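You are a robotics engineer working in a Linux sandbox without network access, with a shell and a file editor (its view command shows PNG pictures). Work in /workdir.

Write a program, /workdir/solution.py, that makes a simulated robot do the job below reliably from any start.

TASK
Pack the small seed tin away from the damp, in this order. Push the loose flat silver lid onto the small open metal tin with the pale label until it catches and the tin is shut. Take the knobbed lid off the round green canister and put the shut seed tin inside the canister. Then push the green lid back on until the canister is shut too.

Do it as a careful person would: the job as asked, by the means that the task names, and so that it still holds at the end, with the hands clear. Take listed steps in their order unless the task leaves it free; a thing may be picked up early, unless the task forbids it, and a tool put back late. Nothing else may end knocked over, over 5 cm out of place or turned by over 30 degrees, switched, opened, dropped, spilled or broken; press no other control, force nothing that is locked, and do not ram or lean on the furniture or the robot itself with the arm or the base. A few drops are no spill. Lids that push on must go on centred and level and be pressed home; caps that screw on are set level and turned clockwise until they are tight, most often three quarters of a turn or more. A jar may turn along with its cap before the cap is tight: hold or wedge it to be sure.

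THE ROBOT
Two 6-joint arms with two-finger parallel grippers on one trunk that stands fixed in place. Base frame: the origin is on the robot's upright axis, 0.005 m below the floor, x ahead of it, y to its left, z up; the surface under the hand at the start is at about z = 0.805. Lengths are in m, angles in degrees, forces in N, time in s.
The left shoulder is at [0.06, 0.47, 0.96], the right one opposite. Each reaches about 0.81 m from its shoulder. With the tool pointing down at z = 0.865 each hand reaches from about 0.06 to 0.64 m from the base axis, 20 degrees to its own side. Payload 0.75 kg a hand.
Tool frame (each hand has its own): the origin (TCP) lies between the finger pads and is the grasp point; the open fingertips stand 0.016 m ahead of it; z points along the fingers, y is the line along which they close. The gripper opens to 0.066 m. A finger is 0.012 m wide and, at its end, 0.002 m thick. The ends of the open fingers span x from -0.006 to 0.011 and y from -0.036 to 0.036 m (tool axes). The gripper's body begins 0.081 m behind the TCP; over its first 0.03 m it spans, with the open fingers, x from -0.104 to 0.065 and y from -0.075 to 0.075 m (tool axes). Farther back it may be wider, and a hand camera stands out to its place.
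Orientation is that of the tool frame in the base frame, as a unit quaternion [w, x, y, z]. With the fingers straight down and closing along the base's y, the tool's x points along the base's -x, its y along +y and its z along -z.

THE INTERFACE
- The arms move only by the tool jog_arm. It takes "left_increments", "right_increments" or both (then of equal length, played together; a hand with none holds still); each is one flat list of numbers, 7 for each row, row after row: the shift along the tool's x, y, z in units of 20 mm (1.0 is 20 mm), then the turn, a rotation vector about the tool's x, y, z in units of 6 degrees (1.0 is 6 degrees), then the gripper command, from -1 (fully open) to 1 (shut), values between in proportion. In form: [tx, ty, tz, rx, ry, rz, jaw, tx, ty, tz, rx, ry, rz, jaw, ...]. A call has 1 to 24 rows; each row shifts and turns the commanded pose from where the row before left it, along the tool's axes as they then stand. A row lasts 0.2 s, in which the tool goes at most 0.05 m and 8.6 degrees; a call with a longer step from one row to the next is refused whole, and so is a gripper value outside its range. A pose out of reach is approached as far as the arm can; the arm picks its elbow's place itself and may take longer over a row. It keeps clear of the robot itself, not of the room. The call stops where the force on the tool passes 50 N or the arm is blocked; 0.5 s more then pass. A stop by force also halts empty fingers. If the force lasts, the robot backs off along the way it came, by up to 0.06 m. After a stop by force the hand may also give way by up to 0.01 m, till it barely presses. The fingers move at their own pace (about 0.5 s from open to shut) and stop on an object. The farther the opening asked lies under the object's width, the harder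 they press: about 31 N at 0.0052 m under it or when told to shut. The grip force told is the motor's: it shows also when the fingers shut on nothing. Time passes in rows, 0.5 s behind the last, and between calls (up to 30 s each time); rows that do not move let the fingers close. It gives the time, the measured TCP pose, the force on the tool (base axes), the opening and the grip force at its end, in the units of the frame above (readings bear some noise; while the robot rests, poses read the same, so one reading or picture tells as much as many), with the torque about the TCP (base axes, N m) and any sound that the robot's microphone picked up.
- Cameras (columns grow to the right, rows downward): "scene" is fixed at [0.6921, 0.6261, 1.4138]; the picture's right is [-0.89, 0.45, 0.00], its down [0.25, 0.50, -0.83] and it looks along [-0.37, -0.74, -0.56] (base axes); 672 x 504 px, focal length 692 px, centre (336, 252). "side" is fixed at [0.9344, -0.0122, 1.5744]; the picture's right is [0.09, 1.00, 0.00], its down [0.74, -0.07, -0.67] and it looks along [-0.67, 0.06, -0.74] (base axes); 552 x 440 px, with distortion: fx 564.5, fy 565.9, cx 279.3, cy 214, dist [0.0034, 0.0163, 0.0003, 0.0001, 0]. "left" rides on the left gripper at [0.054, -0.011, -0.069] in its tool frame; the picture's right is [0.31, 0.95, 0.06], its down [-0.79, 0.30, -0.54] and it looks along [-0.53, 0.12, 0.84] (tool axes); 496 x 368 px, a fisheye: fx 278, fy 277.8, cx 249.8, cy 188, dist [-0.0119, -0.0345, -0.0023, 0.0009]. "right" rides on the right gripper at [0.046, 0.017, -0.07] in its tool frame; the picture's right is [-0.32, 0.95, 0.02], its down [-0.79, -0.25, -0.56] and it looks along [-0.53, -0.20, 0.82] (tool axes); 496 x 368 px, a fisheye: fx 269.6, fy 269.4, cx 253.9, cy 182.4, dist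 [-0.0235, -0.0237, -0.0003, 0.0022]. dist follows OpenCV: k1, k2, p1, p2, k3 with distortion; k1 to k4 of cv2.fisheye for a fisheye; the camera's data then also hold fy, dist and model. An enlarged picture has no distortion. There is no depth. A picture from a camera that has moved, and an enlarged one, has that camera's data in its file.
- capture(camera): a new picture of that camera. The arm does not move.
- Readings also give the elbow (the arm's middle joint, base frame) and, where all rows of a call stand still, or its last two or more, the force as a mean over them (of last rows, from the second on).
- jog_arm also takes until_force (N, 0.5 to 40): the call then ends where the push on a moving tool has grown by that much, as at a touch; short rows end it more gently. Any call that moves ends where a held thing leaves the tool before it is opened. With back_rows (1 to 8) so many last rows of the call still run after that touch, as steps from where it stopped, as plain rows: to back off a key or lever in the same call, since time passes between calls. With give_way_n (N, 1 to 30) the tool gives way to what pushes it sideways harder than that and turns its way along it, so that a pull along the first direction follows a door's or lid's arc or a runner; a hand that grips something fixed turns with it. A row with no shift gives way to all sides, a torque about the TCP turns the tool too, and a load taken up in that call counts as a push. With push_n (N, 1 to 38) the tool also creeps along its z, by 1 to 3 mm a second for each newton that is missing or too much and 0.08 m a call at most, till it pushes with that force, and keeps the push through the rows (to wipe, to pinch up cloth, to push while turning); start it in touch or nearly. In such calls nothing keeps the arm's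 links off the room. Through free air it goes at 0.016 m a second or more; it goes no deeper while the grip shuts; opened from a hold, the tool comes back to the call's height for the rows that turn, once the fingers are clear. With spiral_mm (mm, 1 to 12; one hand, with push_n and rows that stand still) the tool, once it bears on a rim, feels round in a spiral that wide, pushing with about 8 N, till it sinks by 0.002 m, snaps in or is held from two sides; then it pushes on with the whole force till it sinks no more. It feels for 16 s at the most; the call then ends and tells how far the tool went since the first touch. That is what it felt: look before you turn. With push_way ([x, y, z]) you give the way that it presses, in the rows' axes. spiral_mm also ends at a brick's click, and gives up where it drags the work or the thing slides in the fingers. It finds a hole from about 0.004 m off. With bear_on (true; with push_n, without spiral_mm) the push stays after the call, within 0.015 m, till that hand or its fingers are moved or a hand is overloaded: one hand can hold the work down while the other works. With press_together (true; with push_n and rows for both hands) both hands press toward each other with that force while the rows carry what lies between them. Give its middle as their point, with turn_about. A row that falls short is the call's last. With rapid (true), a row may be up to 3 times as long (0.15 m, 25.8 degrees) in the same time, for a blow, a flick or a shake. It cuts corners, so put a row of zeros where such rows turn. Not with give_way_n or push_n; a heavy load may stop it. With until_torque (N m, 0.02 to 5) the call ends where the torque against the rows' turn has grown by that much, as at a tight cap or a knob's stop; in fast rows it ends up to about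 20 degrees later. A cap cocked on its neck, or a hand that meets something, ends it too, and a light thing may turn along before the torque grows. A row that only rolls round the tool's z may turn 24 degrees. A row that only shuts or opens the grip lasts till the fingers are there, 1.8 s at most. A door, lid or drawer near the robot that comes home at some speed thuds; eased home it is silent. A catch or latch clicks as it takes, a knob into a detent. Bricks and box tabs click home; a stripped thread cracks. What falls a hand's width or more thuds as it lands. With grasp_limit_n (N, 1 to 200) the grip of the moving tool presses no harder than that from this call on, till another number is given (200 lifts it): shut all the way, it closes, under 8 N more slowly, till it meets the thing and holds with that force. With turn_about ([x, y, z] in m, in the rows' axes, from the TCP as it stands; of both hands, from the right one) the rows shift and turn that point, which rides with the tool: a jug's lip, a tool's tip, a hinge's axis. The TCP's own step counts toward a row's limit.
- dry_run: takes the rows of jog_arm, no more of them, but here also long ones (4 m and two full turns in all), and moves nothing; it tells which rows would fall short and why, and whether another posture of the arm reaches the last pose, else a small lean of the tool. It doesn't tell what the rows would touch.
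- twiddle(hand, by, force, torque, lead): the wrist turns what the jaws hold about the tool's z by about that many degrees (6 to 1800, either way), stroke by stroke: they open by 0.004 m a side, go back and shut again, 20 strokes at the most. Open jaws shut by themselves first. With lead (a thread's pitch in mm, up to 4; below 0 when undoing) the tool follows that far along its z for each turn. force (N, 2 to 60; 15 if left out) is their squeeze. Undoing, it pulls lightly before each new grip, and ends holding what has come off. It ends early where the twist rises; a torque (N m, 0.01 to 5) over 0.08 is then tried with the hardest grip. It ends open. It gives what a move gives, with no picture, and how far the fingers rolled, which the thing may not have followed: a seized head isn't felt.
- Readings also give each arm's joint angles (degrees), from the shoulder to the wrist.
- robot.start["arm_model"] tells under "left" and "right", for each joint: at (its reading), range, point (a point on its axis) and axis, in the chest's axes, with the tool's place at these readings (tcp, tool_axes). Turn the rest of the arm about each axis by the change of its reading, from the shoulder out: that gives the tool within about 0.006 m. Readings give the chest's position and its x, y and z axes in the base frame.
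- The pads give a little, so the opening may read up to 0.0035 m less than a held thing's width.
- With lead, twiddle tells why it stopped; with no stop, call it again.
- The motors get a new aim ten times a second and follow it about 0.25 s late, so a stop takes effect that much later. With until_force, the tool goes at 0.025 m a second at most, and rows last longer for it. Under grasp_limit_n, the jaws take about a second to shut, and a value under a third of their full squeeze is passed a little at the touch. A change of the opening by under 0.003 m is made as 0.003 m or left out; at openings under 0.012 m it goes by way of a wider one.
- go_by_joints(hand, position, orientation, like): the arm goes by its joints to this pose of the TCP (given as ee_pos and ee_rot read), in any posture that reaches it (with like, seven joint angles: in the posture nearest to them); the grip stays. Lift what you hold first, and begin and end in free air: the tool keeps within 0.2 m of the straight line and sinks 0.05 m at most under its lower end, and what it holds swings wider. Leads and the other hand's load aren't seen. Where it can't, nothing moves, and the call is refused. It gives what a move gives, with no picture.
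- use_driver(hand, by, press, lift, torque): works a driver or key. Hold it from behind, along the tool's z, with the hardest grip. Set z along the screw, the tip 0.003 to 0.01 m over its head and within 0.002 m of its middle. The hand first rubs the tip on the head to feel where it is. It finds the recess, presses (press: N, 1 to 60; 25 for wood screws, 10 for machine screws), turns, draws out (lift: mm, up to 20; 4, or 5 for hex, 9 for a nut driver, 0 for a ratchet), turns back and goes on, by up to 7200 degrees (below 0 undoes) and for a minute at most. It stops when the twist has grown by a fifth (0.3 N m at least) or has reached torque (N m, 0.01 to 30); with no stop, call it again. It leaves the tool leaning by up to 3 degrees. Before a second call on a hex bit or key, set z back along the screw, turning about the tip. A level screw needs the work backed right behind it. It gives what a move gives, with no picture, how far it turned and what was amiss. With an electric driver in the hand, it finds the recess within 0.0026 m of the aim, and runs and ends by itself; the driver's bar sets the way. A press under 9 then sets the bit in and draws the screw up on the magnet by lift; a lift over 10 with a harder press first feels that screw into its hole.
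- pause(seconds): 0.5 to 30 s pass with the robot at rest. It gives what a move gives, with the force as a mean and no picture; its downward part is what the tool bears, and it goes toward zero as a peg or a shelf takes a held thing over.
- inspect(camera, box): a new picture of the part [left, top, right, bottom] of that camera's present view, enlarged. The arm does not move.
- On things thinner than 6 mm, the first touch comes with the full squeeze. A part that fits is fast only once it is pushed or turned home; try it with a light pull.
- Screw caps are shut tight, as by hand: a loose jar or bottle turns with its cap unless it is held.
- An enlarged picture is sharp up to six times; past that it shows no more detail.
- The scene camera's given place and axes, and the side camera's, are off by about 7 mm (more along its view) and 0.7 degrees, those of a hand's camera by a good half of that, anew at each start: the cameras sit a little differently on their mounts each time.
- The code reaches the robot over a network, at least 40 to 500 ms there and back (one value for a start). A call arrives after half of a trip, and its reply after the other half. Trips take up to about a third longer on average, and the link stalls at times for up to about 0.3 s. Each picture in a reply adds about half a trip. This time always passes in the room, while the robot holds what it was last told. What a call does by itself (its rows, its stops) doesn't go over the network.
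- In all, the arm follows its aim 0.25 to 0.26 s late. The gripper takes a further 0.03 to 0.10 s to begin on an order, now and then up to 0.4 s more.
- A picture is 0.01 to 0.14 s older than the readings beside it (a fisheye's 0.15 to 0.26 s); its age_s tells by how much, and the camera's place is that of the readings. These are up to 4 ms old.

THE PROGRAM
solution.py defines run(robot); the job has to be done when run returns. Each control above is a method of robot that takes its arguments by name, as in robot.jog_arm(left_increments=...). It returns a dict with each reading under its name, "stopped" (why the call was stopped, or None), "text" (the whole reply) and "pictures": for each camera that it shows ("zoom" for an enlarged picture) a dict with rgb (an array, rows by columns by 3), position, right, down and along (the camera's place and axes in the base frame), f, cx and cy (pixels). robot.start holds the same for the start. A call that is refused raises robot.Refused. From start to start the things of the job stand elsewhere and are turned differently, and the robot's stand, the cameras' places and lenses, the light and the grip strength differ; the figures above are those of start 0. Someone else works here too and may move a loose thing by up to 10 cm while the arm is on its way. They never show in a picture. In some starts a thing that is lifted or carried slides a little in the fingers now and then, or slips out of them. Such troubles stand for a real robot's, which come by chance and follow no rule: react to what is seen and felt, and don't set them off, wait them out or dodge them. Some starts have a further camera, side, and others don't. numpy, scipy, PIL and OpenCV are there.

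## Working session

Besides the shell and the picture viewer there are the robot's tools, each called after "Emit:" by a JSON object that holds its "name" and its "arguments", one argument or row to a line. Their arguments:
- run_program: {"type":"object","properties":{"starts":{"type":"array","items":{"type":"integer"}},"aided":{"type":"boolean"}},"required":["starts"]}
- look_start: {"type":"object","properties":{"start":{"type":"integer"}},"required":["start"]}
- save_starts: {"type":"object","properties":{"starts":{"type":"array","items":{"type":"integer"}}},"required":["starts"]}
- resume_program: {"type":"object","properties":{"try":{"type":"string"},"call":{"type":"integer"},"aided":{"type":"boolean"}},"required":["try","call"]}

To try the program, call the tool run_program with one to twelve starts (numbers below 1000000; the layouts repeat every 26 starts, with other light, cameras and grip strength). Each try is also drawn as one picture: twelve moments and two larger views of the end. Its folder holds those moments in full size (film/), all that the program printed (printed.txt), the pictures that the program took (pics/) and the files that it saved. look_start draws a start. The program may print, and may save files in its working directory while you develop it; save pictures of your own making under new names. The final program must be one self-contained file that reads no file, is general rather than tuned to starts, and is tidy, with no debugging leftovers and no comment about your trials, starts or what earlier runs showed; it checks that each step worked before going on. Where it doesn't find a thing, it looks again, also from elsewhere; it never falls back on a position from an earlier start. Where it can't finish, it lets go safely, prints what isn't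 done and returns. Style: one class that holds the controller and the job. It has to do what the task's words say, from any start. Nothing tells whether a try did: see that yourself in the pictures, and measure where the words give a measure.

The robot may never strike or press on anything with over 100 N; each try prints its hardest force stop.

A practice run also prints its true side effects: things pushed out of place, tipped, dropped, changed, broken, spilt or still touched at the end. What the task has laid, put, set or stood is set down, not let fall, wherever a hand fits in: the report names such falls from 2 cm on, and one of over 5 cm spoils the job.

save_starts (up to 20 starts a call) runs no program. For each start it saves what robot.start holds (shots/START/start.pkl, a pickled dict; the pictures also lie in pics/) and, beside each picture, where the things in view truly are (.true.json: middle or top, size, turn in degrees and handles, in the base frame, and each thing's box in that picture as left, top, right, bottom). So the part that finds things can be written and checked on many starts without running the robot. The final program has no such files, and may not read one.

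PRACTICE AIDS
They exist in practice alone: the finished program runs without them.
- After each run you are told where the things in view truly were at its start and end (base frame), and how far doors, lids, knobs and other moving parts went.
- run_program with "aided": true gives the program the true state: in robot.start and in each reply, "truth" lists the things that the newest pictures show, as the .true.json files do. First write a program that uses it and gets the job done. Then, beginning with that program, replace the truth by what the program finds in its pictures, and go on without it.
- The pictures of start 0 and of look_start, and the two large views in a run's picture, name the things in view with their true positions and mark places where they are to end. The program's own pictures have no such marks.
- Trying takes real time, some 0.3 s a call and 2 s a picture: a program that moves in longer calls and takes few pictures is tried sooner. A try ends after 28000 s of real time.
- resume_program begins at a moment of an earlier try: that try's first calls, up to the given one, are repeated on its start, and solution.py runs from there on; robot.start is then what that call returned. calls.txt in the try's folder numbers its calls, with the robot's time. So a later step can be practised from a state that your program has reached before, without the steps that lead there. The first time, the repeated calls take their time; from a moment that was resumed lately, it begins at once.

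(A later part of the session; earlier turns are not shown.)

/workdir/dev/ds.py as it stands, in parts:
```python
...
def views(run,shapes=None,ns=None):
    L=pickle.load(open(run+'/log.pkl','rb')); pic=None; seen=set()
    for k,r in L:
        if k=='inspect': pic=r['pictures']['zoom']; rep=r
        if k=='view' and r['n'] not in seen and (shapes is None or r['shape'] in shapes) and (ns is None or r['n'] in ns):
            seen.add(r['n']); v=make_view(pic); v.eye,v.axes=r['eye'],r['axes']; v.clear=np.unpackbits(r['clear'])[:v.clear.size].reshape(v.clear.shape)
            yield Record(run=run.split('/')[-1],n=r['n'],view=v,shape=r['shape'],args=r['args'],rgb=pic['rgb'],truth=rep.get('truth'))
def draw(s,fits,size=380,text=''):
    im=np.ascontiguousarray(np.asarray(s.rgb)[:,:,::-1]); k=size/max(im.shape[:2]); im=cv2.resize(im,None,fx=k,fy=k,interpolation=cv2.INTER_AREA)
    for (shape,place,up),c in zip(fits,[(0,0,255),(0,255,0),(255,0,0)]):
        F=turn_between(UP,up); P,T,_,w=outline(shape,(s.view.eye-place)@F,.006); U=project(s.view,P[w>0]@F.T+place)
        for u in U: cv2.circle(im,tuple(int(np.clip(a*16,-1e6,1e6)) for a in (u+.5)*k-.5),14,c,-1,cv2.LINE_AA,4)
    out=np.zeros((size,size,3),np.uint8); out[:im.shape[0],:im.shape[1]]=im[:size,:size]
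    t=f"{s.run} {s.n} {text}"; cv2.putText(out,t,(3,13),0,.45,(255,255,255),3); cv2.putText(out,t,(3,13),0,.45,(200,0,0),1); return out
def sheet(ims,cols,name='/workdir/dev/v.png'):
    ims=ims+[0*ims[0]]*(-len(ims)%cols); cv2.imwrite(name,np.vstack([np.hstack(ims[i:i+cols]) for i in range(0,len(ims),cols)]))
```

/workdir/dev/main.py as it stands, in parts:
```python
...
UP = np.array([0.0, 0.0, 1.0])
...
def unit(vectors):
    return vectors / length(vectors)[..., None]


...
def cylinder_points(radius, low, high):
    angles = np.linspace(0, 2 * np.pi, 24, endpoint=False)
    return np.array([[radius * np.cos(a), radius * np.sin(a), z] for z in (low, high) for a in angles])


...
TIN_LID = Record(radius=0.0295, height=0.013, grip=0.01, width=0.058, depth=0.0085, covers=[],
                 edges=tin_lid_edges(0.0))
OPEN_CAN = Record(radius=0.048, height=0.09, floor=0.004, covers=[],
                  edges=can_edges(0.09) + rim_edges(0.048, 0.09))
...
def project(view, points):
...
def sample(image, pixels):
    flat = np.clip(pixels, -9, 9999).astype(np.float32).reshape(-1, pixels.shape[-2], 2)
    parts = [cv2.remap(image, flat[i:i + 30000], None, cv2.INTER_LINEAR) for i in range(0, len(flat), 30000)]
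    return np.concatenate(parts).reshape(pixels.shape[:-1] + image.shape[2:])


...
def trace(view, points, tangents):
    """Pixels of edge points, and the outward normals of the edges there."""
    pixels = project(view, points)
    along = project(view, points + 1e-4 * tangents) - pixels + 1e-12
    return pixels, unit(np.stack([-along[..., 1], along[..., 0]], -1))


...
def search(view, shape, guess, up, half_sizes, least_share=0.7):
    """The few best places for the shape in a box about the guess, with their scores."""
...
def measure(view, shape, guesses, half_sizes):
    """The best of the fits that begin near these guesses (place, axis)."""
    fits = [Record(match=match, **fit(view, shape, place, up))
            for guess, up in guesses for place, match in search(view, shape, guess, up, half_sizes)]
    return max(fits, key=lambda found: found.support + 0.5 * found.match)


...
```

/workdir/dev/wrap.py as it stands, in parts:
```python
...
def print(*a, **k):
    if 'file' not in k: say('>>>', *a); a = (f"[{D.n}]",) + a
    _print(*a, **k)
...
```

```bash
cd /workdir && sed -n 380,760p dev/main.py
```

```text
    model, chest = start["arm_model"][name], start["chest position"][2] * UP
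    points = np.array(model["point"])[JOINTS] + chest
    return Record(name=name, side=np.sign(points[1, 1]), shoulder=points[1], points=points,
                  joint_axes=unit(np.array(model["axis"])[JOINTS]), at=np.radians(model["at"])[JOINTS],
                  tcp=np.array(model["tcp"]) + chest, tool=turn(rotvec_of(np.array(model["tool_axes"]).T)),
                  aim=read_pose(start, name), opening=FULL_OPENING, shoulder_trim=np.zeros(2), skew=np.eye(3),
                  camera=None, load=None)


def friction_leads(arm, angles):
    """How far each joint's aim has to run ahead of it for its angle to fall, and to rise."""
    reach, lean = np.sin(angles[1]), np.sin(angles[PITCH_JOINTS].sum())
    leads = np.radians([[-0.13, -1.95 - 1.65 * reach, -0.95, -0.13, -0.2 - 0.46 * lean, -0.12],
                        [0.13, -0.14 - 0.24 * reach, 0.03, 0.13, 0.23 - 0.2 * lean, 0.18]])
    leads[:, 1] += arm.shoulder_trim
    return leads


def forward(arm, angles):
    """Position, axes and Jacobian of the tool at these joint angles."""
    rotation, shift, axes, points = np.eye(3), np.zeros(3), [], []
    for axis, point, step in zip(arm.joint_axes, arm.points, turn(arm.joint_axes * (angles - arm.at)[:, None])):
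        axes.append(rotation @ axis)
        points.append(rotation @ point + shift)
        shift, rotation = shift + rotation @ (point - step @ point), rotation @ step
    position = rotation @ arm.tcp + shift
    return position, rotation @ arm.tool, np.hstack([np.cross(axes, position - points), axes]).T


def inverse(arm, position, axes, angles):
    for _ in range(15):
        here, here_axes, jacobian = forward(arm, angles)
        error = np.r_[position - here, rotvec_of(axes @ here_axes.T)]
        if np.abs(error).max() < 1e-6:
            break
        step = np.linalg.solve(jacobian.T @ jacobian + 1e-6 * np.eye(6), jacobian.T @ error)
        angles = angles + np.clip(step, -0.3, 0.3)
    return angles


def stretch(arm, position, axes):
    """From the shoulder to the wrist."""
    return position - WRIST_TO_TCP * axes[:, 2] - arm.shoulder


def within_reach(arm, position, axes):
    """The position, drawn level toward the shoulder as far as the arm needs."""
    x, y, z = stretch(arm, position, axes)
    room = np.sqrt(max((WRIST_REACH + 0.012) ** 2 - z * z, 0))
    return position - max(1 - room / np.hypot(x, y), 0) * np.array([x, y, 0])


def bearing_from(arm, place):
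    return np.arctan2(*(place - arm.shoulder)[1::-1])


def rows_between(start, end, opening):
    """Rows of jog_arm from one commanded pose to the next."""
    shift, rotvec = end[0] - start[0], rotvec_of(start[1].T @ end[1])
    count = int(max(length(shift) / 0.048, np.degrees(length(rotvec)) / 8.4)) + 1
    return [[*(shift @ start[1] @ turn(rotvec * i / count) / count / 0.02), *(np.degrees(rotvec) / count / 6),
             1 - 2 * opening / FULL_OPENING] for i in range(count)]


def eased(start, end, step):
    """Poses along a straight way that begins and ends gently."""
    shift, rotvec = end[0] - start[0], rotvec_of(start[1].T @ end[1])
    count = int(1.5 * max(length(shift) / step, np.degrees(length(rotvec)) / 5)) + 2
    shares = np.linspace(0, 1, count + 1)[1:]
    return [(start[0] + shift * share, start[1] @ turn(rotvec * share)) for share in shares ** 2 * (3 - 2 * shares)]


# ---------------------------------------------------------------- the job

# Where the left hand waits, then other places that it looks from; mirrored for the right hand.
LOOKOUTS = np.array([[0.26, 0.25, 1.08], [0.34, 0.1, 1.06], [0.36, 0.3, 1.08]])
CLEAR_HEIGHT = 0.16  # of the TCP over the bench: the fingertips pass over every thing of the job
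EASY_RANGE = 0.655  # from the shoulder: a hand works on the tin without leaning much
MOST_SKEW = np.radians(9)  # between the hand and its reading
# The way of a lid onto a rim, in mm: outward from the middle, above the rim, dip of its near edge; then rows.
HOOK_PATH = [((-24, 15, 9), 0), ((-8, 5, 9), 10), ((4, 3, 8), 9), ((7, -0.5, 4.5), 6), ((10, -4, 1), 6),
             ((10, -7, 0), 2)]
HOOK_DIP, HOOK_PUSH = 0.009, 0.009
PRESS_FORCES = (6, 11, 16, 21, 26, 31, 36)
MOST_SETBACKS = 14


class SeedTinPacker:
    """Drives both arms through the job. A step that goes wrong raises RuntimeError and is begun again."""

    def __init__(self, robot):
        self.robot = robot
        self.reading = robot.start
        self.arms = [make_arm(robot.start, name) for name in ("left", "right")]
        self.fixed_cameras = [name for name in ("scene", "side") if name in robot.start["pictures"]]
        self.tin_lid = Record(name="silver lid", shape=TIN_LID, place=None, loose=True, misses=[])
        self.can_lid = Record(name="green lid", shape=CAN_LID, place=None, loose=False, misses=[])
        self.tin = Record(name="seed tin", shape=OPEN_TIN, place=None, loose=True, misses=[],
                          lid=self.tin_lid, open_shape=OPEN_TIN, shut_shape=SHUT_TIN, caught=False)
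        self.can = Record(name="canister", shape=SHUT_CAN, place=None, loose=True, misses=[],
                          lid=self.can_lid, open_shape=OPEN_CAN, shut_shape=SHUT_CAN, caught=True)
        self.things = [self.can, self.can_lid, self.tin, self.tin_lid]
        self.listening_to = None
        self.bare = np.zeros(len(BENCH), bool)
        self.bench_front = None

    # ------------------------------------------------------------ readings

    def call(self, control, **arguments):
        try:
            reply = getattr(self.robot, control)(**arguments)
        except self.robot.Refused as refusal:
            raise RuntimeError(f"{control} was refused: {refusal}") from refusal
        if "left_ee_pos" in reply:
            self.reading = reply
        heard = str(reply.get("heard", ""))
        if self.listening_to and ("snap" in heard or "pop" in heard):
            self.listening_to.caught = heard.rfind("snap") > heard.rfind("pop")
        return reply

    def pose(self, arm):
        """The tool's pose, with its axes corrected by what its camera has shown."""
        position, axes = read_pose(self.reading, arm.name)
        return position, axes @ arm.skew

    def angles(self, arm):
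        rough = np.radians(self.reading[arm.name + "_joint angles"])[JOINTS]
        return inverse(arm, *read_pose(self.reading, arm.name), rough)

    def lead(self, arm):
        """How far each joint's aim lies ahead of it."""
        angles = self.angles(arm)
        return inverse(arm, *arm.aim, angles) - angles

    def holds(self, arm, shape):
        return abs(self.reading[arm.name + "_grip_width"] - shape.width) < 0.0045

    # ------------------------------------------------------------ moving

    def anchor(self, arm):
        """Sends the arm to where it is, so that the aim which its rows shift is known exactly."""
        aim, reading = read_pose(self.reading, arm.name), self.reading
        self.call("go_by_joints", hand=arm.name, position=reading[arm.name + "_ee_pos"],
                  orientation=reading[arm.name + "_ee_rot"], like=reading[arm.name + "_joint angles"])
        arm.aim = aim

    def drive(self, arm, aims, rests=1):
        """Sends the arm through these aims for its joints, and checks that it went and kept its load."""
        steps, last = [], arm.aim
        for pose in [forward(arm, angles)[:2] for angles in aims] + [None] * rests:
            pose = pose or last
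            steps += [(row, pose) for row in rows_between(last, pose, arm.opening)]
            last = pose
        for first in range(0, len(steps), 24):
            rows, poses = zip(*steps[first:first + 24])
            stopped = self.call("jog_arm", **{arm.name + "_increments": np.ravel(rows).tolist()})["stopped"]
            arm.aim = read_pose(self.reading, arm.name) if stopped else poses[-1]
            if arm.load and not self.holds(arm, arm.load.thing.shape):
                thing, arm.load = arm.load.thing, None
                raise RuntimeError(f"the {thing.name} is no longer between the fingers")
            if stopped:
                raise RuntimeError(f"the {arm.name} arm was stopped: {stopped}")

    def follow(self, arm, poses):
        """Goes through the poses, one a row, each joint's aim leading by what its friction takes."""
        angles, lead, aims, shoulder_run = self.angles(arm), self.lead(arm), [], 0
        for position, axes in poses:
            axes = axes @ arm.skew.T
            change = inverse(arm, within_reach(arm, position, axes), axes, angles) - angles
            lead = np.clip(np.clip(lead, *friction_leads(arm, angles)) + 12 * change, *friction_leads(arm, angles))
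            angles, shoulder_run = angles + change, shoulder_run * (shoulder_run * change[1] > 0) + change[1]
            aims.append(angles + lead)
        self.drive(arm, aims)
        if abs(shoulder_run) > 0.04:
            short = (self.pose(arm)[0][2] - position[2]) / apart(position, arm.shoulder)
            arm.shoulder_trim[int(shoulder_run > 0)] += 0.25 * np.clip(short, -0.005, 0.005)

    def glide(self, arm, *corners, step=0.025):
        corners = [self.pose(arm), *corners]
        self.follow(arm, [pose for start, end in zip(corners, corners[1:]) for pose in eased(start, end, step)])

    def rise(self, arm, height):
        position, axes = self.pose(arm)
        self.glide(arm, (position + height * UP, axes), step=0.008)

    def travel(self, arm, position, axes, level=0.0):
        """Up, across at this level or higher, and down to the pose."""
        here, here_axes = self.pose(arm)
        level = max(level, here[2], position[2])
        self.glide(arm, (np.r_[here[:2], level], here_axes), (np.r_[position[:2], level], axes), (position, axes))

    def nudge(self, arm, position, axes):
        """One small corrected step toward a pose close by; against something, the push adds up."""
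        angles, lead, (here, here_axes) = self.angles(arm), self.lead(arm), self.pose(arm)
        jacobian = forward(arm, angles)[2]
        weighted = jacobian.T / np.array([0.0004, 0.0004, 0.0007, 0.015, 0.015, 0.03]) ** 2
        error = np.r_[position - here, rotvec_of(axes @ here_axes.T)]
        change = np.linalg.solve(weighted @ jacobian + 400 * np.eye(6), weighted @ error)
        if -0.009 < change[1] < 0:  # the shoulder sticks too much to be turned back by so little
            change = np.linalg.solve(weighted @ jacobian + np.diag([400, 1e8, 400, 400, 400, 400]), weighted @ error)
        falling, rising = friction_leads(arm, angles)
        lead = np.where(PITCH_JOINTS & (change > 0.001), np.maximum(lead, 0.92 * rising + 0.08 * falling), lead)
        lead = np.where(PITCH_JOINTS & (change < -0.001), np.minimum(lead, 0.92 * falling + 0.08 * rising), lead)
        self.drive(arm, [angles + lead + 0.85 * change])

    def lower(self, arm, position, axes, beyond=0.0):
        """Steps down to the position, or this far beyond, until something bears; gives the height left over it."""
        lowest, stalls = position[2] - beyond, 0
        for _ in range(30):
            height = self.pose(arm)[0][2]
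            if height < lowest + 0.0008 or stalls == 2:
                break
            self.nudge(arm, np.r_[position[:2], max(height - 0.003, lowest - 0.0005)], axes)
            pushing = self.lead(arm)[1] > friction_leads(arm, self.angles(arm))[1, 1] + 0.005
            stalls = stalls + 1 if pushing and height - self.pose(arm)[0][2] < 0.0007 else 0
        return self.pose(arm)[0][2] - position[2]

    def set_fingers(self, arm, opening):
        """Stops pushing, then moves the fingers."""
        if opening != arm.opening:
            self.follow(arm, [self.pose(arm)])
            arm.opening, arm.load = opening, None
            self.drive(arm, [], rests=3)

    def let_go(self, arm):
        """Opens only a little until the fingers are clear, as they would drag a lid that they rest on."""
        self.set_fingers(arm, min(arm.load.thing.shape.width + 0.009, FULL_OPENING))
        self.rise(arm, 0.03)
        self.set_fingers(arm, FULL_OPENING)

    def park(self, arm, lookout=0):
        position = LOOKOUTS[lookout] * [1, arm.side, 1]
        if length(self.pose(arm)[0] - position) > 0.02:
            self.travel(arm, position, tool_axes(-0.35 * arm.side, 0))

    # ------------------------------------------------------------ planning

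    def nearer_arm(self, thing):
        if thing.place is None:
            raise RuntimeError(f"the {thing.name} shows in no camera")
        return min(self.arms, key=lambda arm: apart(arm.shoulder, thing.place))

    def others(self, *left_out):
        return [thing for thing in self.things
                if thing.loose and thing.place is not None and all(thing is not other for other in left_out)]

    def choose_axes(self, arm, stations, left_out):
        """Tool axes of one lean for stations (lowest TCP, rise over it), within reach and clear of the things."""
        def cost(axes, position, rise):
            total = 3000 * max(length(stretch(arm, position + rise * UP, axes @ arm.skew.T)) - WRIST_REACH, 0)
            balls = position + HAND_BALLS[:, :3] @ axes.T
            for thing in self.others(*left_out):
                gaps = np.maximum(apart(balls, thing.place) - thing.shape.radius,
                                  balls[:, 2] - thing.place[2] - thing.shape.height + 0.012) - HAND_BALLS[:, 3]
                total += 1500 * max(0.025 - gaps.min(), 0)
            return total

        plans = []
        for lean in range(0, 61, 3):
            total, chosen = lean, []
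            for position, rise in stations:
                options = []
                for swing in range(-90, 91, 15):
                    axes = tool_axes(bearing_from(arm, position) + np.radians(swing), np.radians(lean))
                    options.append((cost(axes, position, rise) + abs(swing) / 6, axes))
                least, axes = min(options, key=lambda option: option[0])
                total += least
                chosen.append(axes)
            plans.append((total, chosen))
        return min(plans, key=lambda plan: plan[0])[1]

    def free_spot(self, thing, arms):
        """A bare place on the bench near the thing, clear of the others and handy for these arms."""
        size = 2 * round((thing.shape.radius + 0.04) / BENCH_STEP) + 1
        bare = cv2.blur(np.float32(self.bare).reshape(BENCH_SHAPE), (size, size), borderType=cv2.BORDER_CONSTANT)
        cost = 6 * (1 - bare.ravel()) + apart(BENCH, thing.place) / 0.15
        cost += np.maximum(self.bench_front - BENCH[:, 0], 0) / 0.012
        for arm in arms:
            cost += np.maximum(np.abs(apart(BENCH, arm.shoulder) - 0.48) - 0.09, 0) ** 2 / 0.05 ** 2
        for other in self.others(thing):
            cost += np.maximum(other.shape.radius + thing.shape.radius + 0.06 - apart(BENCH, other.place), 0) / 0.005
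        return np.r_[BENCH[cost.argmin(), :2], thing.place[2]]

    # ------------------------------------------------------------ seeing

    def hand_view(self, arm, picture):
        """The view of a hand camera's picture with the fingers hidden, and the tool's pose when it was taken."""
        view = make_view(picture)
        axes = view.axes @ arm.camera.axes.T
        position = view.eye - axes @ arm.camera.given_eye
        axes = axes @ arm.skew
        view.eye, view.axes = position + axes @ arm.camera.eye, axes @ arm.camera.axes
        finger = FINGER_HULL - [0, (FULL_OPENING - self.reading[arm.name + "_grip_width"]) / 2, 0]
        for side in (1, -1):
            hide(view, position + finger * [1, side, 1] @ axes.T)
        return view, position, axes

    def look_round(self, arm):
        """A whole picture of the open hand's camera; its fingers show how the camera sits on its bracket."""
        picture = self.call("capture", camera=arm.name)["pictures"][arm.name]
        if not arm.camera or arm.camera.match < 0.85:
            position, axes = read_pose(self.reading, arm.name)
            camera = make_view(picture)
            camera.eye, camera.axes = (camera.eye - position) @ axes, axes.T @ camera.axes
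            shift, camera.match = fit_mount(camera)
            camera.given_eye, camera.eye = camera.eye, camera.eye + shift
            if not arm.camera or camera.match > arm.camera.match:
                arm.camera = camera
        return self.hand_view(arm, picture)[0]

    def look_closely(self, arm, shape, place, margin):
        """Like hand_view, of an enlarged picture of a thing and this much round it."""
        position, axes = self.pose(arm)
        points = place + cylinder_points(shape.radius + margin, -0.005, shape.height + 0.005)
        pixels = np.clip(project(arm.camera, (points - position) @ axes), 0, arm.camera.clear.shape[::-1])
        box = [int(value) for value in (*pixels.min(0), *pixels.max(0))]
        return self.hand_view(arm, self.call("inspect", camera=arm.name, box=box)["pictures"]["zoom"])

    def survey(self, lookout):
        """Finds about where every loose thing stands, by the votes of all cameras."""
        views = []
        for arm in self.arms:
            self.park(arm)
            self.anchor(arm)
        for arm in self.arms:
            self.park(arm, lookout)
            views.append((self.look_round(arm), 0.5))
            self.park(arm)
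        views += [(make_view(self.call("capture", camera=name)["pictures"][name]), 1.0) for name in self.fixed_cameras]
        for thing in filter(lambda thing: thing.loose, self.things):
            votes = [Record(view=view, place=place, trust=trust, weight=trust * (match - 0.25))
                     for view, trust in views for place, match in candidates(view, thing.shape) if match > 0.25]
            best, thing.place = 0, None
            for vote in votes:
                agreeing = [other for other in votes if apart(other.place, vote.place) < 0.03 / other.trust]
                total = vote.weight + sum(other.weight for other in agreeing)
                total *= 0.4 ** sum(apart(miss, vote.place) < 0.03 for miss in thing.misses)
                if total > best:
                    best, thing.place, backers = total, vote.place, agreeing
            for vote in backers if best else []:
                hide_thing(vote.view, thing.shape, vote.place)
        places = np.array([thing.place for thing in self.others()])
        if len(places):
            self.bare |= np.any([bare_bench(view, places.mean(0)) for view, _ in views], axis=0)
            self.bench_front = self.bench_front or places[:, 0].min() - 0.02

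    def sight(self, arm, thing, spread=0.012):
        """Measures a standing thing with the hand's camera. As it is upright, its wall shows the hand's tilt."""
        shape = thing.shape
        view, position, axes = self.look_closely(arm, shape, thing.place, spread + 0.004)
        found = measure(view, shape, [(thing.place, UP)], [spread, spread, min(spread, 0.024)])
        tilt = rotvec_of(turn_between(found.up, UP)) @ axes
        if found.match < 0.23 or found.support < 0.42 or length(rotvec_of(arm.skew) + tilt) > MOST_SKEW:
            thing.misses.append(thing.place)
            raise RuntimeError(f"the {thing.name} does not show where it was")
        trust = np.clip((apart(view.eye, found.place) - shape.radius) * shape.height / 0.002, 0.2, 1)
        top = (found.place + shape.height * found.up - position) @ axes
        arm.skew = arm.skew @ turn(trust * tilt)
        thing.place = position + axes @ turn(trust * tilt) @ top - shape.height * UP
        return thing.place

    def sight_load(self, arm):
        """Measures how the held thing now sits in the fingers, and gives that fit."""
        load, shape, (position, axes) = arm.load, arm.load.thing.shape, self.pose(arm)
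        view, position, axes = self.look_closely(arm, shape, position + axes @ load.place, 0.012)
        middle = position + axes @ (load.place + shape.grip * load.up)
        ups = [axes @ turn([0, tilt, 0]) @ load.up for tilt in (0, -0.12, 0.12, -0.24, 0.24)]
        found = measure(view, shape, [(middle - shape.grip * up, up) for up in ups], [0.009] * 3)
        if found.match < 0.15 or found.support < 0.35:
            raise RuntimeError(f"the {load.thing.name} does not show in the fingers as it was taken")
        load.place, load.up = (found.place - position) @ axes, found.up @ axes
        return found

    def peek(self, arm, base, place):
        """Where the open base stands near this place, by the part of it that shows beside the load."""
        view, position, axes = self.look_closely(arm, base.open_shape, place, 0.02)
        hide_thing(view, arm.load.thing.shape, position + axes @ arm.load.place, axes @ arm.load.up)
        place, match = search(view, base.open_shape, place, UP, [0.018, 0.018, 0], least_share=0.25)[0]
        if match < 0.22:
            raise RuntimeError(f"the {base.name} does not show under the {arm.load.thing.name}")
        return place
```

```bash
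cd /workdir && sed -n '760,$p' dev/main.py; cat dev/mk.sh; cat dev/wrap.py; cat dev/ed.py
```

```text
        return place

    def locate(self, arm, thing):
        """Brings the empty hand high over a thing that is known roughly, and sights it."""
        for other in self.arms:
            if other is not arm:
                self.park(other)
        position = thing.place + CLEAR_HEIGHT * UP
        axes, = self.choose_axes(arm, [(position, 0)], self.things)
        self.travel(arm, position - 0.02 * outward(axes), axes)
        if arm.camera.match < 0.85:
            self.look_round(arm)
        self.sight(arm, thing, spread=0.045)

    # ------------------------------------------------------------ handling

    def load_pose(self, load, place, axes, tilt=0.0):
        """The tool's pose, near these axes, that has the load's foot at the place, level or dipping toward the arm."""
        axes = turn(-tilt * axes[:, 1]) @ turn_between(axes @ load.up, UP) @ axes
        return place - axes @ load.place, axes

    def grasp(self, arm, thing, axes):
        shape = thing.shape
        load = Record(thing=thing, place=PAD - shape.grip * axes[2], up=axes[2])
        hover = (shape.height - shape.grip + 0.024) * UP
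        for _ in range(3):
            expected = thing.place
            self.travel(arm, *self.load_pose(load, expected + hover, axes))
            if length(self.sight(arm, thing) - expected) < 0.008:
                break
        self.glide(arm, self.load_pose(load, thing.place + hover - 0.008 * UP, axes), step=0.004)
        if self.lower(arm, *self.load_pose(load, thing.place, axes)) > 0.004:
            raise RuntimeError(f"the fingers did not get down round the {thing.name}")
        self.set_fingers(arm, 0.0)
        if not self.holds(arm, shape):
            raise RuntimeError(f"the fingers did not shut on the {thing.name}")
        arm.load = load

    def carry(self, arm, place, axes, tilt=0.0):
        """Takes the load's foot to a place, no higher than the things on the way demand."""
        load, (here, here_axes) = arm.load, self.pose(arm)
        position, axes = self.load_pose(load, place, axes, tilt)
        way = np.linspace(here + here_axes @ load.place, place, 30)
        tops = [other.place[2] + other.shape.height + 0.02 for other in self.others(load.thing)
                if apart(way, other.place).min() < other.shape.radius + 0.08]
        self.travel(arm, position, axes, max(tops, default=0) + position[2] - place[2])

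    def set_down(self, arm, spot, axes):
        thing = arm.load.thing
        self.carry(arm, spot + 0.018 * UP, axes)
        self.sight_load(arm)
        if self.lower(arm, *self.load_pose(arm.load, spot, axes), beyond=0.014) < -0.012:
            self.bare &= apart(BENCH, spot) > 0.06
            raise RuntimeError(f"nothing bore the {thing.name} where it was to stand")
        thing.place = spot
        self.let_go(arm)

    def bring_within_range(self, thing, arms):
        """Moves the thing to a handier spot if one of these arms would have to lean far for it."""
        spot = self.free_spot(thing, arms)
        before, after = (max(apart(arm.shoulder, place) for arm in arms) for place in (thing.place, spot))
        if before < max(EASY_RANGE, after + 0.03):
            return
        arm = self.nearer_arm(thing)
        self.locate(arm, thing)
        spot = self.free_spot(thing, arms)
        stations = [(place + thing.shape.grip * UP, 0.04) for place in (thing.place, spot)]
        at_thing, at_spot = self.choose_axes(arm, stations, [thing])
        self.grasp(arm, thing, at_thing)
        self.rise(arm, 0.02)
        self.set_down(arm, spot, at_spot)

    def hook_on(self, arm, base, axes, tilted_rim, level_rim):
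        """Takes the held lid along HOOK_PATH and tells whether it then sits level over the rim."""
        shape, legs = base.lid.shape, []
        for (start, _), (end, count) in zip(HOOK_PATH, HOOK_PATH[1:]):
            legs.append([])
            for out, above, dip in 0.001 * np.linspace(start, end, count + 1):
                place = level_rim + (tilted_rim - level_rim) * dip / HOOK_DIP + out * outward(axes) + above * UP
                legs[-1].append(self.load_pose(arm.load, place, axes, dip / shape.radius))
        self.glide(arm, legs[0][0], step=0.008)
        self.follow(arm, legs[0][1:])
        miss = np.clip(legs[0][-1][0] - self.pose(arm)[0], -0.004, 0.004)
        self.follow(arm, [(position + 0.8 * miss, axes) for leg in legs[1:] for position, axes in leg[1:]])
        base.place = level_rim - base.shape.height * UP + HOOK_PUSH * outward(axes)
        seat = base.place + (base.shape.height - shape.depth) * UP
        self.lower(arm, *self.load_pose(arm.load, seat, axes), beyond=0.009)
        lid = self.sight_load(arm)
        return base.caught or (-0.007 < (lid.place - seat)[2] < 0.5 * shape.depth and apart(lid.up, UP) < 0.11)

    # ------------------------------------------------------------ steps

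    def put_lid_on(self, base):
        lid = base.lid
        arm = self.nearer_arm(lid if base is self.tin else base)
        self.nearer_arm(lid), self.nearer_arm(base)
        if base is self.tin:
            self.bring_within_range(base, [arm, self.nearer_arm(self.can)])
        self.locate(arm, lid)
        self.locate(arm, base)
        rim, grip = base.shape.height * UP, lid.shape.grip * UP
        at_lid, at_base = self.choose_axes(arm, [(lid.place + grip, 0.04), (base.place + rim + grip, 0.05)], [lid])

        # The lid will hide the base, so the empty hand measures it from the poses that it will have.
        held = Record(place=PAD - lid.shape.grip * at_lid[2], up=at_lid[2])
        aside = lid.shape.radius * (0.3 * outward(at_base) - arm.side * at_base[:, 1]) + 0.03 * UP
        marks, skews = [], []
        for offset, tilt in ((aside, 0), (0.02 * UP, HOOK_DIP / lid.shape.radius), (0.01 * UP, 0)):
            self.travel(arm, *self.load_pose(held, base.place + rim + offset, at_base, tilt))
            marks.append(self.sight(arm, base))
            skews.append(arm.skew)
        marks = np.array(marks)

        self.rise(arm, max(base.place[2] + CLEAR_HEIGHT - self.pose(arm)[0][2], 0))
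        self.grasp(arm, lid, at_lid)
        self.rise(arm, 0.02)
        self.listening_to = base
        for _ in range(3):
            arm.skew = skews[0]
            self.carry(arm, base.place + rim + aside, at_base)
            self.sight_load(arm)
            marks += self.peek(arm, base, marks[0] + base.place - marks[2]) - marks[0]
            arm.skew = skews[2]
            if self.hook_on(arm, base, at_base, marks[1] + rim, marks[2] + rim):
                base.shape, lid.loose = base.shut_shape, False
                self.let_go(arm)
                return
            self.rise(arm, 0.03)
        raise RuntimeError(f"the {lid.name} did not go over the rim")

    def press_home(self, base):
        """Presses the middle of the lid with the shut fingertips, harder and harder, until it snaps."""
        arm = min(self.arms, key=lambda arm: apart(self.pose(arm)[0], base.place))
        if apart(self.pose(arm)[0], base.place) > 0.03:
            arm = self.nearer_arm(base)
            self.locate(arm, base)
        top = base.shape.height * UP
        axes, = self.choose_axes(arm, [(base.place + top + 0.016 * UP, 0.04)], [base])
        tip = axes @ (TIP - [TIP_HALF_WIDTH * np.clip(8 * axes[2, 0], -1, 1), 0, 0])
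        self.travel(arm, base.place + top - tip + 0.016 * UP, axes)
        position = self.sight(arm, base) + top - tip
        self.set_fingers(arm, 0.0)
        self.listening_to = base
        if abs(self.lower(arm, position, axes, beyond=0.008)) > 0.006:
            raise RuntimeError(f"the {base.lid.name} was not felt where it shows")
        angles = self.angles(arm)
        give = forward(arm, angles)[2].T @ np.r_[-UP, np.cross(tip, -UP)] / STIFFNESS
        falling, rising = friction_leads(arm, angles)
        lead = np.where(PITCH_JOINTS & (give > 0), rising, (rising + falling) / 2)
        for force in PRESS_FORCES:
            if not base.caught:
                self.drive(arm, [angles + lead + force * give], rests=2)
        self.drive(arm, [angles + lead])
        self.rise(arm, 0.025)
        self.set_fingers(arm, FULL_OPENING)
        if not base.caught:
            raise RuntimeError(f"the {base.lid.name} did not snap")

    def open_canister(self):
        can, lid = self.can, self.can_lid
        arm = self.nearer_arm(can)
        self.locate(arm, can)
        lid.place = can.place
        spot = self.free_spot(lid, [arm])
        stations = [(can.place + SHUT_CAN.grip * UP, 0.05), (spot + CAN_LID.grip * UP, 0.04)]
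        at_can, at_spot = self.choose_axes(arm, stations, [can])
        self.listening_to = can
        self.grasp(arm, can, at_can)
        arm.load.thing, arm.load.place = lid, PAD - CAN_LID.grip * at_can[2]
        can.shape, lid.loose = OPEN_CAN, True
        self.rise(arm, 0.035)
        can.caught = False
        self.set_down(arm, spot, at_spot)

    def stow_tin(self):
        can, tin = self.can, self.tin
        arm = self.nearer_arm(can)
        self.nearer_arm(tin)
        self.listening_to = tin
        self.bring_within_range(tin, [arm])
        self.locate(arm, can)
        over = (OPEN_CAN.height + 0.02) * UP
        stations = [(tin.place + SHUT_TIN.grip * UP, 0.08), (can.place + over + SHUT_TIN.grip * UP, 0)]
        at_tin, at_can = self.choose_axes(arm, stations, [tin])
        aside = -0.04 * arm.side * at_can[:, 1]
        self.travel(arm, stations[1][0] + aside, at_can)
        self.sight(arm, can)
        skew = arm.skew
        self.locate(arm, tin)
        self.grasp(arm, tin, at_tin)
        self.rise(arm, 0.02)
        arm.skew = skew
        self.carry(arm, can.place + over + aside, at_can)
        self.sight_load(arm)
        can.place = self.peek(arm, can, can.place)
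        # Leaning fingers get deepest with the tin a little beyond the middle.
        floor = can.place + OPEN_CAN.floor * UP + min(-0.025 * at_can[2, 0], 0.012) * outward(at_can)
        self.glide(arm, self.load_pose(arm.load, floor + over - 0.004 * UP, at_can),
                   self.load_pose(arm.load, floor + 0.03 * UP, at_can), step=0.01)
        if self.lower(arm, *self.load_pose(arm.load, floor, at_can), beyond=0.003) > 0.035:
            raise RuntimeError("the seed tin did not go down into the canister")
        for _ in range(4):  # the fingers bear on the rim, and have to come off it before they can open
            position, axes = self.pose(arm)
            for _ in range(6):
                if self.pose(arm)[0][2] < position[2] + 0.0025:
                    self.nudge(arm, position + 0.004 * UP, axes)
            self.set_fingers(arm, 0.062)
            if self.reading[arm.name + "_grip_width"] > 0.0603:
                break
            self.set_fingers(arm, 0.0)
        tin.loose = False
        self.rise(arm, 0.06)
        self.set_fingers(arm, FULL_OPENING)

    def steps_left(self):
        can, tin = self.can, self.tin
        steps = [(tin.shape is OPEN_TIN, "put the silver lid on the seed tin", lambda: self.put_lid_on(tin)),
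                 (tin.loose and not tin.caught, "press the silver lid home", lambda: self.press_home(tin)),
                 (tin.loose and can.shape is SHUT_CAN, "open the canister", self.open_canister),
                 (tin.loose, "put the seed tin in the canister", self.stow_tin),
                 (tin.loose or can.shape is OPEN_CAN, "put the green lid back on", lambda: self.put_lid_on(can)),
                 (tin.loose or not can.caught, "press the green lid home", lambda: self.press_home(can))]
        return [Record(words=words, do=do) for wanted, words, do in steps if wanted]

    def free_hands(self):
        """Sets down whatever is held, and takes both hands, open, out of the way."""
        for arm in self.arms:
            if arm.load:
                self.rise(arm, 0.02)
                self.set_down(arm, self.free_spot(arm.load.thing, [arm]), self.pose(arm)[1])
            self.set_fingers(arm, FULL_OPENING)
            self.park(arm)

    def run(self):
        for setbacks in range(MOST_SETBACKS):
            try:
                self.free_hands()
                self.survey(setbacks // 2 % len(LOOKOUTS))
                while self.steps_left():
                    self.steps_left()[0].do()
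                break
            except RuntimeError as setback:
                print(f"Setback: {setback}.")
        self.free_hands()
        undone = [step.words for step in self.steps_left()]
        print("Not done: " + "; ".join(undone) + "." if undone else "The shut seed tin is in the shut canister.")


def run(robot):
    SeedTinPacker(robot).run()
#!/bin/sh
cd /workdir/dev && sed "s/^MOST_SETBACKS = .*/MOST_SETBACKS = ${1:-5}/" main.py | cat - wrap.py > ../solution.py && python3 -c "import sys; sys.path.insert(0,'/workdir'); import solution"


# ======== development logging ========
import pickle, traceback, time
np.set_printoptions(precision=4, suppress=True, linewidth=200)
D = Record(T={}, log=[], ims=[], n=0, last=None, fit=None, job=None)
NAMES = {"silver lid": "tin lid", "green lid": "lid", "seed tin": "marigold seed tin", "canister": "storage tin"}
def mm(v, d=1): return str(np.round(np.asarray(v) * 1000, d).tolist()).replace(' ', '')
def tfoot(n):
    t = D.T.get(NAMES.get(n, n))
    return None if t is None else np.array(t['centre'][:2] + [t['foot_top_z'][0]])
def say(*a):
    with open('trace.txt', 'a') as f: print(f"[{D.n} {D.job.reading['time_s']:.0f}s]", *a, file=f)
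def snap(view, shape, place, up, text):
    F = turn_between(UP, up); P, T, c, w = outline(shape, (view.eye - place) @ F, 0.005); U = project(view, P[w > 0] @ F.T + place)
    im = np.clip(view.image, 0, 255).astype(np.uint8)[:, :, ::-1].copy(); im[view.clear == 0, 0] = 130
    k = 300 / max(im.shape[:2]); im = cv2.resize(im, None, fx=k, fy=k, interpolation=cv2.INTER_AREA)
    for u in U: cv2.circle(im, tuple(int(np.clip(a * 16, -1e6, 1e6)) for a in (u + .5) * k - .5), 12, (0, 0, 255), -1, cv2.LINE_AA, 4)
    out = np.zeros((300, 300, 3), np.uint8); out[:im.shape[0], :im.shape[1]] = im[:300, :300]
    text = f"{D.n} {text}"; cv2.putText(out, text, (3, 13), 0, 0.45, (255, 255, 255), 3); cv2.putText(out, text, (3, 13), 0, 0.45, (200, 0, 0), 1); D.ims.append(out)
def shname(shape): return [k for k, v in globals().items() if v is shape and k.isupper()][0]
def keep(view, shape, args):
    D.log.append(('view', dict(n=D.n, eye=view.eye, axes=view.axes, clear=np.packbits(view.clear), shape=shname(shape), args=args)))
_search, _measure = search, measure
def search(view, shape, *a, **k):
    r = _search(view, shape, *a, **k)
    if not D.last or D.last[0] is not view or D.last[1] is not shape: keep(view, shape, (a, k))
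    D.last = (view, shape, r[0]); return r
def measure(view, shape, *a, **k):
    r = _measure(view, shape, *a, **k); D.fit = r; snap(view, shape, r.place, r.up, f"{r.match:.2f} {r.support:.2f}"); return r
def after(name, fn=None, before=None):
    old = getattr(SeedTinPacker, name, None)
    if old is None: return
    def new(self, *a, **k):
        if before: before(self, *a, **k)
        r = 'FAIL'
        try:
            r = old(self, *a, **k); return r
        finally:
            try:
                if fn: fn(self, r, *a, **k)
            except Exception: say('log error', name, traceback.format_exc()[-300:])
    setattr(SeedTinPacker, name, new)
def failed(r): return isinstance(r, str) and r == 'FAIL'
def on_call(s, r, control, **k):
    D.n += 1
    if failed(r): return say('REFUSED', control)
    t = r.get('truth')
    if t:
        for th in (t['things'] if isinstance(t, dict) else t): D.T[th['name']] = th
    D.log.append((control, dict(r, n=D.n, args=k)))
    if r.get('heard') or r['stopped']: say('  !!', r.get('heard'), r['stopped'])
after('call', on_call)
def on_sight(s, r, arm, thing, *a, **k):
    t = tfoot(thing.name)
    say(' sight', arm.name[0], thing.name, 'FAIL' if failed(r) else mm(thing.place), f"m{D.fit.match:.2f} s{D.fit.support:.2f} up", np.round(np.degrees(D.fit.up[:2]), 1), 'skew', np.round(np.degrees(rotvec_of(arm.skew)), 1), '' if t is None else 'err ' + mm(thing.place - t))
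after('sight', on_sight)
def rel(a, b):
    A, B = tfoot(a), tfoot(b)
    return '' if A is None or B is None else f"rel {mm(A - B, 0)} tilts {D.T[NAMES[a]]['tilt']} {D.T[NAMES[b]]['tilt']}"
def on_load(s, r, arm, *a, **k):
    L = arm.load; n = L.thing.name
    say(' load', n, 'FAIL' if failed(r) else '', 'grip at', mm(L.place + L.thing.shape.grip * L.up), 'up', np.round(np.degrees(L.up[:2]), 1), f"m{D.fit.match:.2f} s{D.fit.support:.2f} tilt {np.degrees(apart(D.fit.up, UP)):.1f} w{s.reading[arm.name + '_grip_width']}", rel(n, 'seed tin' if n == 'silver lid' else 'canister'))
after('sight_load', on_load)
def on_peek(s, r, arm, base, place, *a, **k):
    v, sh, (p, m) = D.last; snap(v, sh, p, UP, f"peek {m:.2f}"); say(' peek', f"{m:.2f}", mm(p - place), 'FAIL' if failed(r) else '')
after('peek', on_peek)
TR = []
after('nudge', lambda s, r, arm, p, R: TR.append((s.pose(arm)[0], s.reading[arm.name + '_contact_force'][2])))
after('lower', lambda s, r, arm, p, R, **k: say(' lower', ' '.join(f"{mm(q - p)[1:-1]}|{f:.0f}" for q, f in (TR if len(TR) < 9 else TR[:2] + TR[-6:])), len(TR)), lambda s, arm, *a, **k: (TR.clear(), TR.append((s.pose(arm)[0], 0))))
def on_follow(s, r, arm, poses, *a, **k):
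    if len(poses) > 1:
        e = s.pose(arm)[0] - poses[-1][0]
        if length(e) > 0.004 or D.hook: say('   follow', arm.name[0], len(poses), mm(e))
D.hook = False
def on_drive(s, r, arm, aims, *a, **k):
    D.log.append(('drive', dict(n=D.n, arm=arm.name, aims=np.array(aims), q0=D.q0, q=s.angles(arm), aim=arm.aim, load=arm.load and arm.load.thing.name, by=traceback.extract_stack()[-3].name)))
after('drive', on_drive, lambda s, arm, *a, **k: setattr(D, 'q0', s.angles(arm)))
after('follow', on_follow)
after('hook_on', lambda s, r, *a, **k: (setattr(D, 'hook', False), say(' HOOK', r)), lambda *a, **k: setattr(D, 'hook', True))
def on_survey(s, r, *a):
    say('survey', *[f"{t.name} {None if t.place is None else mm(t.place, 0)}" + ('' if t.place is None or tfoot(t.name) is None else ' err ' + mm(t.place - tfoot(t.name), 0)) for t in s.things if t.loose], 'cams', [(round(float(a.camera.match), 2), mm(a.camera.eye - a.camera.given_eye)) for a in s.arms])
after('survey', on_survey)
def on_spot(s, r, thing, arms):
    im = cv2.cvtColor(np.uint8(s.bare).reshape(BENCH_SHAPE) * 200, cv2.COLOR_GRAY2BGR)
    for p, rad, c in [(t.place, t.shape.radius, (255, 0, 0)) for t in s.others()] + [(r, thing.shape.radius, (0, 0, 255))]:
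        cv2.circle(im, tuple(int(v) for v in ((p - BENCH[0]) / BENCH_STEP)[1::-1]), int(rad / BENCH_STEP), c, 1)
    out = np.zeros((300, 300, 3), np.uint8); out[:121, :221] = im[::-1, ::-1]; D.ims.append(out); say(' spot', thing.name, mm(r, 0))
after('free_spot', on_spot)
after('choose_axes', lambda s, r, arm, st, lo, *a, **k: len(lo) < 4 and say(' axes', arm.name[0], 'lean', round(np.degrees(np.arccos(-r[0][2, 2]))), 'swing', [round(np.degrees(np.arctan2(*outward(R)[1::-1]) - bearing_from(arm, x[0]))) for R, x in zip(r, st)]))
for _n in ('put_lid_on', 'press_home', 'open_canister', 'stow_tin', 'free_hands', 'set_down', 'grasp'):
    after(_n, None, lambda s, *a, _n=_n, **k: say(_n.upper(), *[x.name for x in a if hasattr(x, 'name')]))
_print = print
def print(*a, **k):
    if 'file' not in k: say('>>>', *a); a = (f"[{D.n}]",) + a
    _print(*a, **k)
def run(robot):
    D.job = job = SeedTinPacker(robot); D.log.append(('start', robot.start)); t0 = time.process_time()
    try: job.run()
    finally:
        say('cpu', round(time.process_time() - t0), 'leads', *[np.round(np.degrees(x), 2) for a in job.arms for x in (a.shoulder_trim,)])
        pickle.dump(D.log, open('log.pkl', 'wb')); ims = D.ims + [np.zeros((300, 300, 3), np.uint8)] * (-len(D.ims) % 7)
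        for i in range(0, len(ims), 42): cv2.imwrite(f'fits{i // 42}.jpg', np.vstack([np.hstack(ims[j:j + 7]) for j in range(i, min(i + 42, len(ims)), 7)]))
P='/workdir/dev/main.py'
class Ed:
    def __init__(s,p=P): s.p=p; s.t=open(p).read()
    def rep(s,a,b):
        assert s.t.count(a)==1,(s.t.count(a),a); s.t=s.t.replace(a,b)
    def span(s,a,b,new):
        assert s.t.count(a)==1,(s.t.count(a),a); i=s.t.index(a); j=s.t.index(b,i+1); s.t=s.t[:i]+new+s.t[j:]
    def save(s): open(s.p,'w').write(s.t)
```

```bash
cd /workdir && cat dev/ds.py; cat dev/sm.py; ls; ls -d */ | head; ls runs 2>/dev/null | tail -30
```

```text
import pickle,numpy as np,sys,glob,cv2
sys.path.insert(0,'/workdir/dev')
import main as M
from main import *
np.set_printoptions(precision=3,suppress=True,linewidth=200)
def views(run,shapes=None,ns=None):
    L=pickle.load(open(run+'/log.pkl','rb')); pic=None; seen=set()
    for k,r in L:
        if k=='inspect': pic=r['pictures']['zoom']; rep=r
        if k=='view' and r['n'] not in seen and (shapes is None or r['shape'] in shapes) and (ns is None or r['n'] in ns):
            seen.add(r['n']); v=make_view(pic); v.eye,v.axes=r['eye'],r['axes']; v.clear=np.unpackbits(r['clear'])[:v.clear.size].reshape(v.clear.shape)
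            yield Record(run=run.split('/')[-1],n=r['n'],view=v,shape=r['shape'],args=r['args'],rgb=pic['rgb'],truth=rep.get('truth'))
def draw(s,fits,size=380,text=''):
    im=np.ascontiguousarray(np.asarray(s.rgb)[:,:,::-1]); k=size/max(im.shape[:2]); im=cv2.resize(im,None,fx=k,fy=k,interpolation=cv2.INTER_AREA)
    for (shape,place,up),c in zip(fits,[(0,0,255),(0,255,0),(255,0,0)]):
        F=turn_between(UP,up); P,T,_,w=outline(shape,(s.view.eye-place)@F,.006); U=project(s.view,P[w>0]@F.T+place)
        for u in U: cv2.circle(im,tuple(int(np.clip(a*16,-1e6,1e6)) for a in (u+.5)*k-.5),14,c,-1,cv2.LINE_AA,4)
    out=np.zeros((size,size,3),np.uint8); out[:im.shape[0],:im.shape[1]]=im[:size,:size]
    t=f"{s.run} {s.n} {text}"; cv2.putText(out,t,(3,13),0,.45,(255,255,255),3); cv2.putText(out,t,(3,13),0,.45,(200,0,0),1); return out
def sheet(ims,cols,name='/workdir/dev/v.png'):
    ims=ims+[0*ims[0]]*(-len(ims)%cols); cv2.imwrite(name,np.vstack([np.hstack(ims[i:i+cols]) for i in range(0,len(ims),cols)]))
import glob,sys,re
for run in sorted(sum([glob.glob('/workdir/runs/'+a+'*') for a in sys.argv[1:]],[])):
    T=open(run+'/trace.txt').read().split('\n'); out=[]
    for i,l in enumerate(T):
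        if 'HOOK' in l:
            f=[re.search(r'\[([-\d.,]+)\]$',x).group(1) for x in T[max(i-8,0):i] if 'follow' in x][-2:]
            m=re.search(r'tilt ([\d.]+).*rel (\S+)',T[i-1]); out.append(f"{l.split()[-1]} {' '.join(f)} "+(f"t{m.group(1)} {m.group(2).replace('.0','')}" if m else ''))
    print(run.split('_')[-1],' | '.join(out))
dev
pics
runs
shots
solution.py
start0
dev/
pics/
runs/
shots/
start0/
019_start18
019_start20
019_start21
019_start22
019_start7
020_start15
020_start23
020_start24
020_start26
020_start27
020_start28
020_start29
020_start30
020_start31
020_start32
020_start4
020_start8
021_start33
021_start34
021_start35
021_start36
021_start37
021_start38
021_start39
021_start40
021_start41
021_start42
021_start43
021_start44
x019_start15
```

```bash
cd /workdir && cat > dev/inside.py <<'E'
from ds import *
ims=[]
for run in sorted(glob.glob('/workdir/runs/02[01]_*')):
    T=open(run+'/trace.txt').read().split('\n')
    n_stow=[int(l[1:].split()[0]) for l in T if 'STOW_TIN' in l][-1]; n_put=[int(l[1:].split()[0]) for l in T if 'PUT_LID_ON canister' in l][-1]
    V=[s for s in views(run,['OPEN_CAN']) if s.args[0][2][0]>0.04]
    out=[]
    for s in ([v for v in V if n_stow<v.n<n_put][0],[v for v in V if v.n>n_put][0]):
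        f=measure(s.view,OPEN_CAN,[(s.args[0][0],UP)],s.args[0][2])
        def col(P): return np.median(sample(s.view.image,project(s.view,P)),0)
        mid=col(f.place+0.0655*f.up+cylinder_points(0.008,0,0))
        away=unit((f.place-s.view.eye)*[1,1,0])
        wallc=col(f.place+0.047*away+np.linspace(0.078,0.086,5)[:,None]*f.up)
        g=lambda c:(c[1]-0.6*c[0]-0.4*c[2])/c.mean()
        p,m=search(s.view,TIN_LID,f.place+0.0525*f.up,f.up,[0.018,0.018,0.0])[0]
        out.append(f"{mid.round()} {g(mid):.2f} wall {g(wallc):.2f} m{m:.2f}")
        ims.append(draw(s,[(OPEN_CAN,f.place,f.up),(TIN_LID,p,f.up)],230))
    print(run[-8:],' | '.join(out))
sheet(ims[:24],8)
E
cd dev && python3 inside.py; grep -n -B6 -A3 '>>> Set' ../runs/021_start33/trace.txt | cut -c1-220
```

```text
_start15 [88. 98. 83.] 0.13 wall 0.10 m0.17 | [207. 207. 210.] -0.01 wall 0.00 m0.70
_start23 [74. 80. 75.] 0.07 wall 0.07 m0.14 | [209. 198. 200.] -0.03 wall -0.03 m0.68
_start24 [168. 201. 153.] 0.22 wall 0.11 m0.19 | [225. 249. 246.] 0.06 wall 0.08 m0.66
_start26 [254. 254. 254.] -0.00 wall -0.05 m0.37 | [246. 245. 247.] -0.00 wall -0.07 m0.63
_start27 [244. 243. 239.] 0.00 wall 0.02 m0.34 | [232. 232. 230.] 0.00 wall 0.04 m0.51
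_start28 [254. 254. 251.] 0.01 wall 0.04 m0.38 | [255. 255. 255.] -0.00 wall 0.05 m0.65
_start29 [74. 75. 80.] -0.01 wall -0.01 m0.21 | [ 82.  84. 104.] -0.08 wall -0.03 m0.65
_start30 [199. 217. 190.] 0.11 wall 0.11 m0.31 | [206. 218. 215.] 0.04 wall 0.08 m0.65
_start31 [67. 71. 72.] 0.02 wall 0.02 m0.29 | [86. 89. 98.] -0.02 wall -0.01 m0.63
_start32 [254. 254. 254.] 0.00 wall 0.00 m0.27 | [254. 254. 254.] -0.00 wall 0.03 m0.55
0_start4 [216. 222. 212.] 0.03 wall 0.03 m0.36 | [215. 218. 220.] 0.00 wall 0.02 m0.60
0_start8 [253. 254. 252.] 0.01 wall 0.06 m0.30 | [254. 255. 255.] 0.00 wall 0.07 m0.61
_start33 [188. 186. 175.] 0.01 wall 0.01 m0.31 | [169. 167. 169.] -0.01 wall 0.00 m0.68
_start34 [157. 187. 165.] 0.16 wall 0.05 m0.29 | [243. 254. 248.] 0.04 wall 0.04 m0.61
_start35 [57. 59. 49.] 0.09 wall 0.03 m0.17 | [254. 254. 253.] 0.00 wall -0.03 m0.71
_start36 [155. 155. 140.] 0.04 wall -0.00 m0.31 | [224. 210. 215.] -0.05 wall -0.04 m0.61
_start37 [217. 216. 219.] -0.01 wall 0.00 m0.30 | [102. 109. 124.] -0.02 wall 0.01 m0.66
_start38 [226. 231. 211.] 0.05 wall 0.01 m0.27 | [255. 255. 255.] -0.00 wall 0.01 m0.70
_start39 [80. 85. 75.] 0.09 wall 0.13 m0.18 | [179. 182. 180.] 0.02 wall 0.03 m0.68
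_start40 [ 99. 100.  99.] 0.01 wall -0.00 m0.21 | [57. 60. 68.] -0.01 wall -0.01 m0.58
_start41 [113. 115. 107.] 0.04 wall 0.03 m0.17 | [165. 160. 178.] -0.06 wall -0.04 m0.65
_start42 [217. 220. 207.] 0.03 wall 0.03 m0.28 | [238. 238. 231.] 0.01 wall 0.03 m0.61
_start43 [ 98. 106.  86.] 0.13 wall 0.05 m0.20 | [90. 93. 86.] 0.06 wall 0.07 m0.52
_start44 [172. 198. 197.] 0.09 wall 0.08 m0.18 | [ 81.  91. 113.] -0.02 wall 0.01 m0.66
14-[29 63s]  load seed tin  grip at [3.5,0.6,13.7] up [-20.1   0.7] m0.61 s0.73 tilt 0.9 w0.0524 rel [-57.0,-272.0,9.0] tilts 0 0
15-[35 73s]  lower -0.1,0.7,11.7|0 -0.7,1.7,4.3|-0 2.0,-2.0,4.0|3 1.3,-1.2,2.6|10 1.2,-1.1,2.5|8 0.1,-0.1,2.5|10 0.4,-1.1,2.4|12 7
16-[45 98s]  sight r silver lid [486.8,-152.2,803.7] m0.43 s0.84 up [3.4 1.7] skew [ 0.2 -1.2 -0. ] err [-2.2,-7.2,-0.3]
17-[47 103s]  sight r seed tin [462.6,-7.4,798.6] m0.52 s0.68 up [-0.5  2.3] skew [-1.5 -2.6  0.6] err [1.6,-4.4,-5.4]
18-[47 103s]  axes r lean 18 swing [0, 0]
19-[49 107s]  sight r seed tin FAIL m0.07 s0.22 up [-1.8 -2.1] skew [-1.5 -2.6  0.6] err [-3.4,-73.4,-5.4]
20:[49 107s] >>> Setback: the seed tin does not show where it was.
21-[49 107s] FREE_HANDS
22-[57 120s] survey canister [512.0,272.0,800.0] err [-5.0,2.0,-4.0] seed tin [472.0,76.0,800.0] err [6.0,10.0,-4.0] silver lid [480.0,-156.0,800.0] err [-9.0,-11.0,-4.0] cams [(0.93, '[-2.4,1.8,0.3]'), (1.0, '[2.3,0.8,-
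23-[57 120s] PUT_LID_ON seed tin
```

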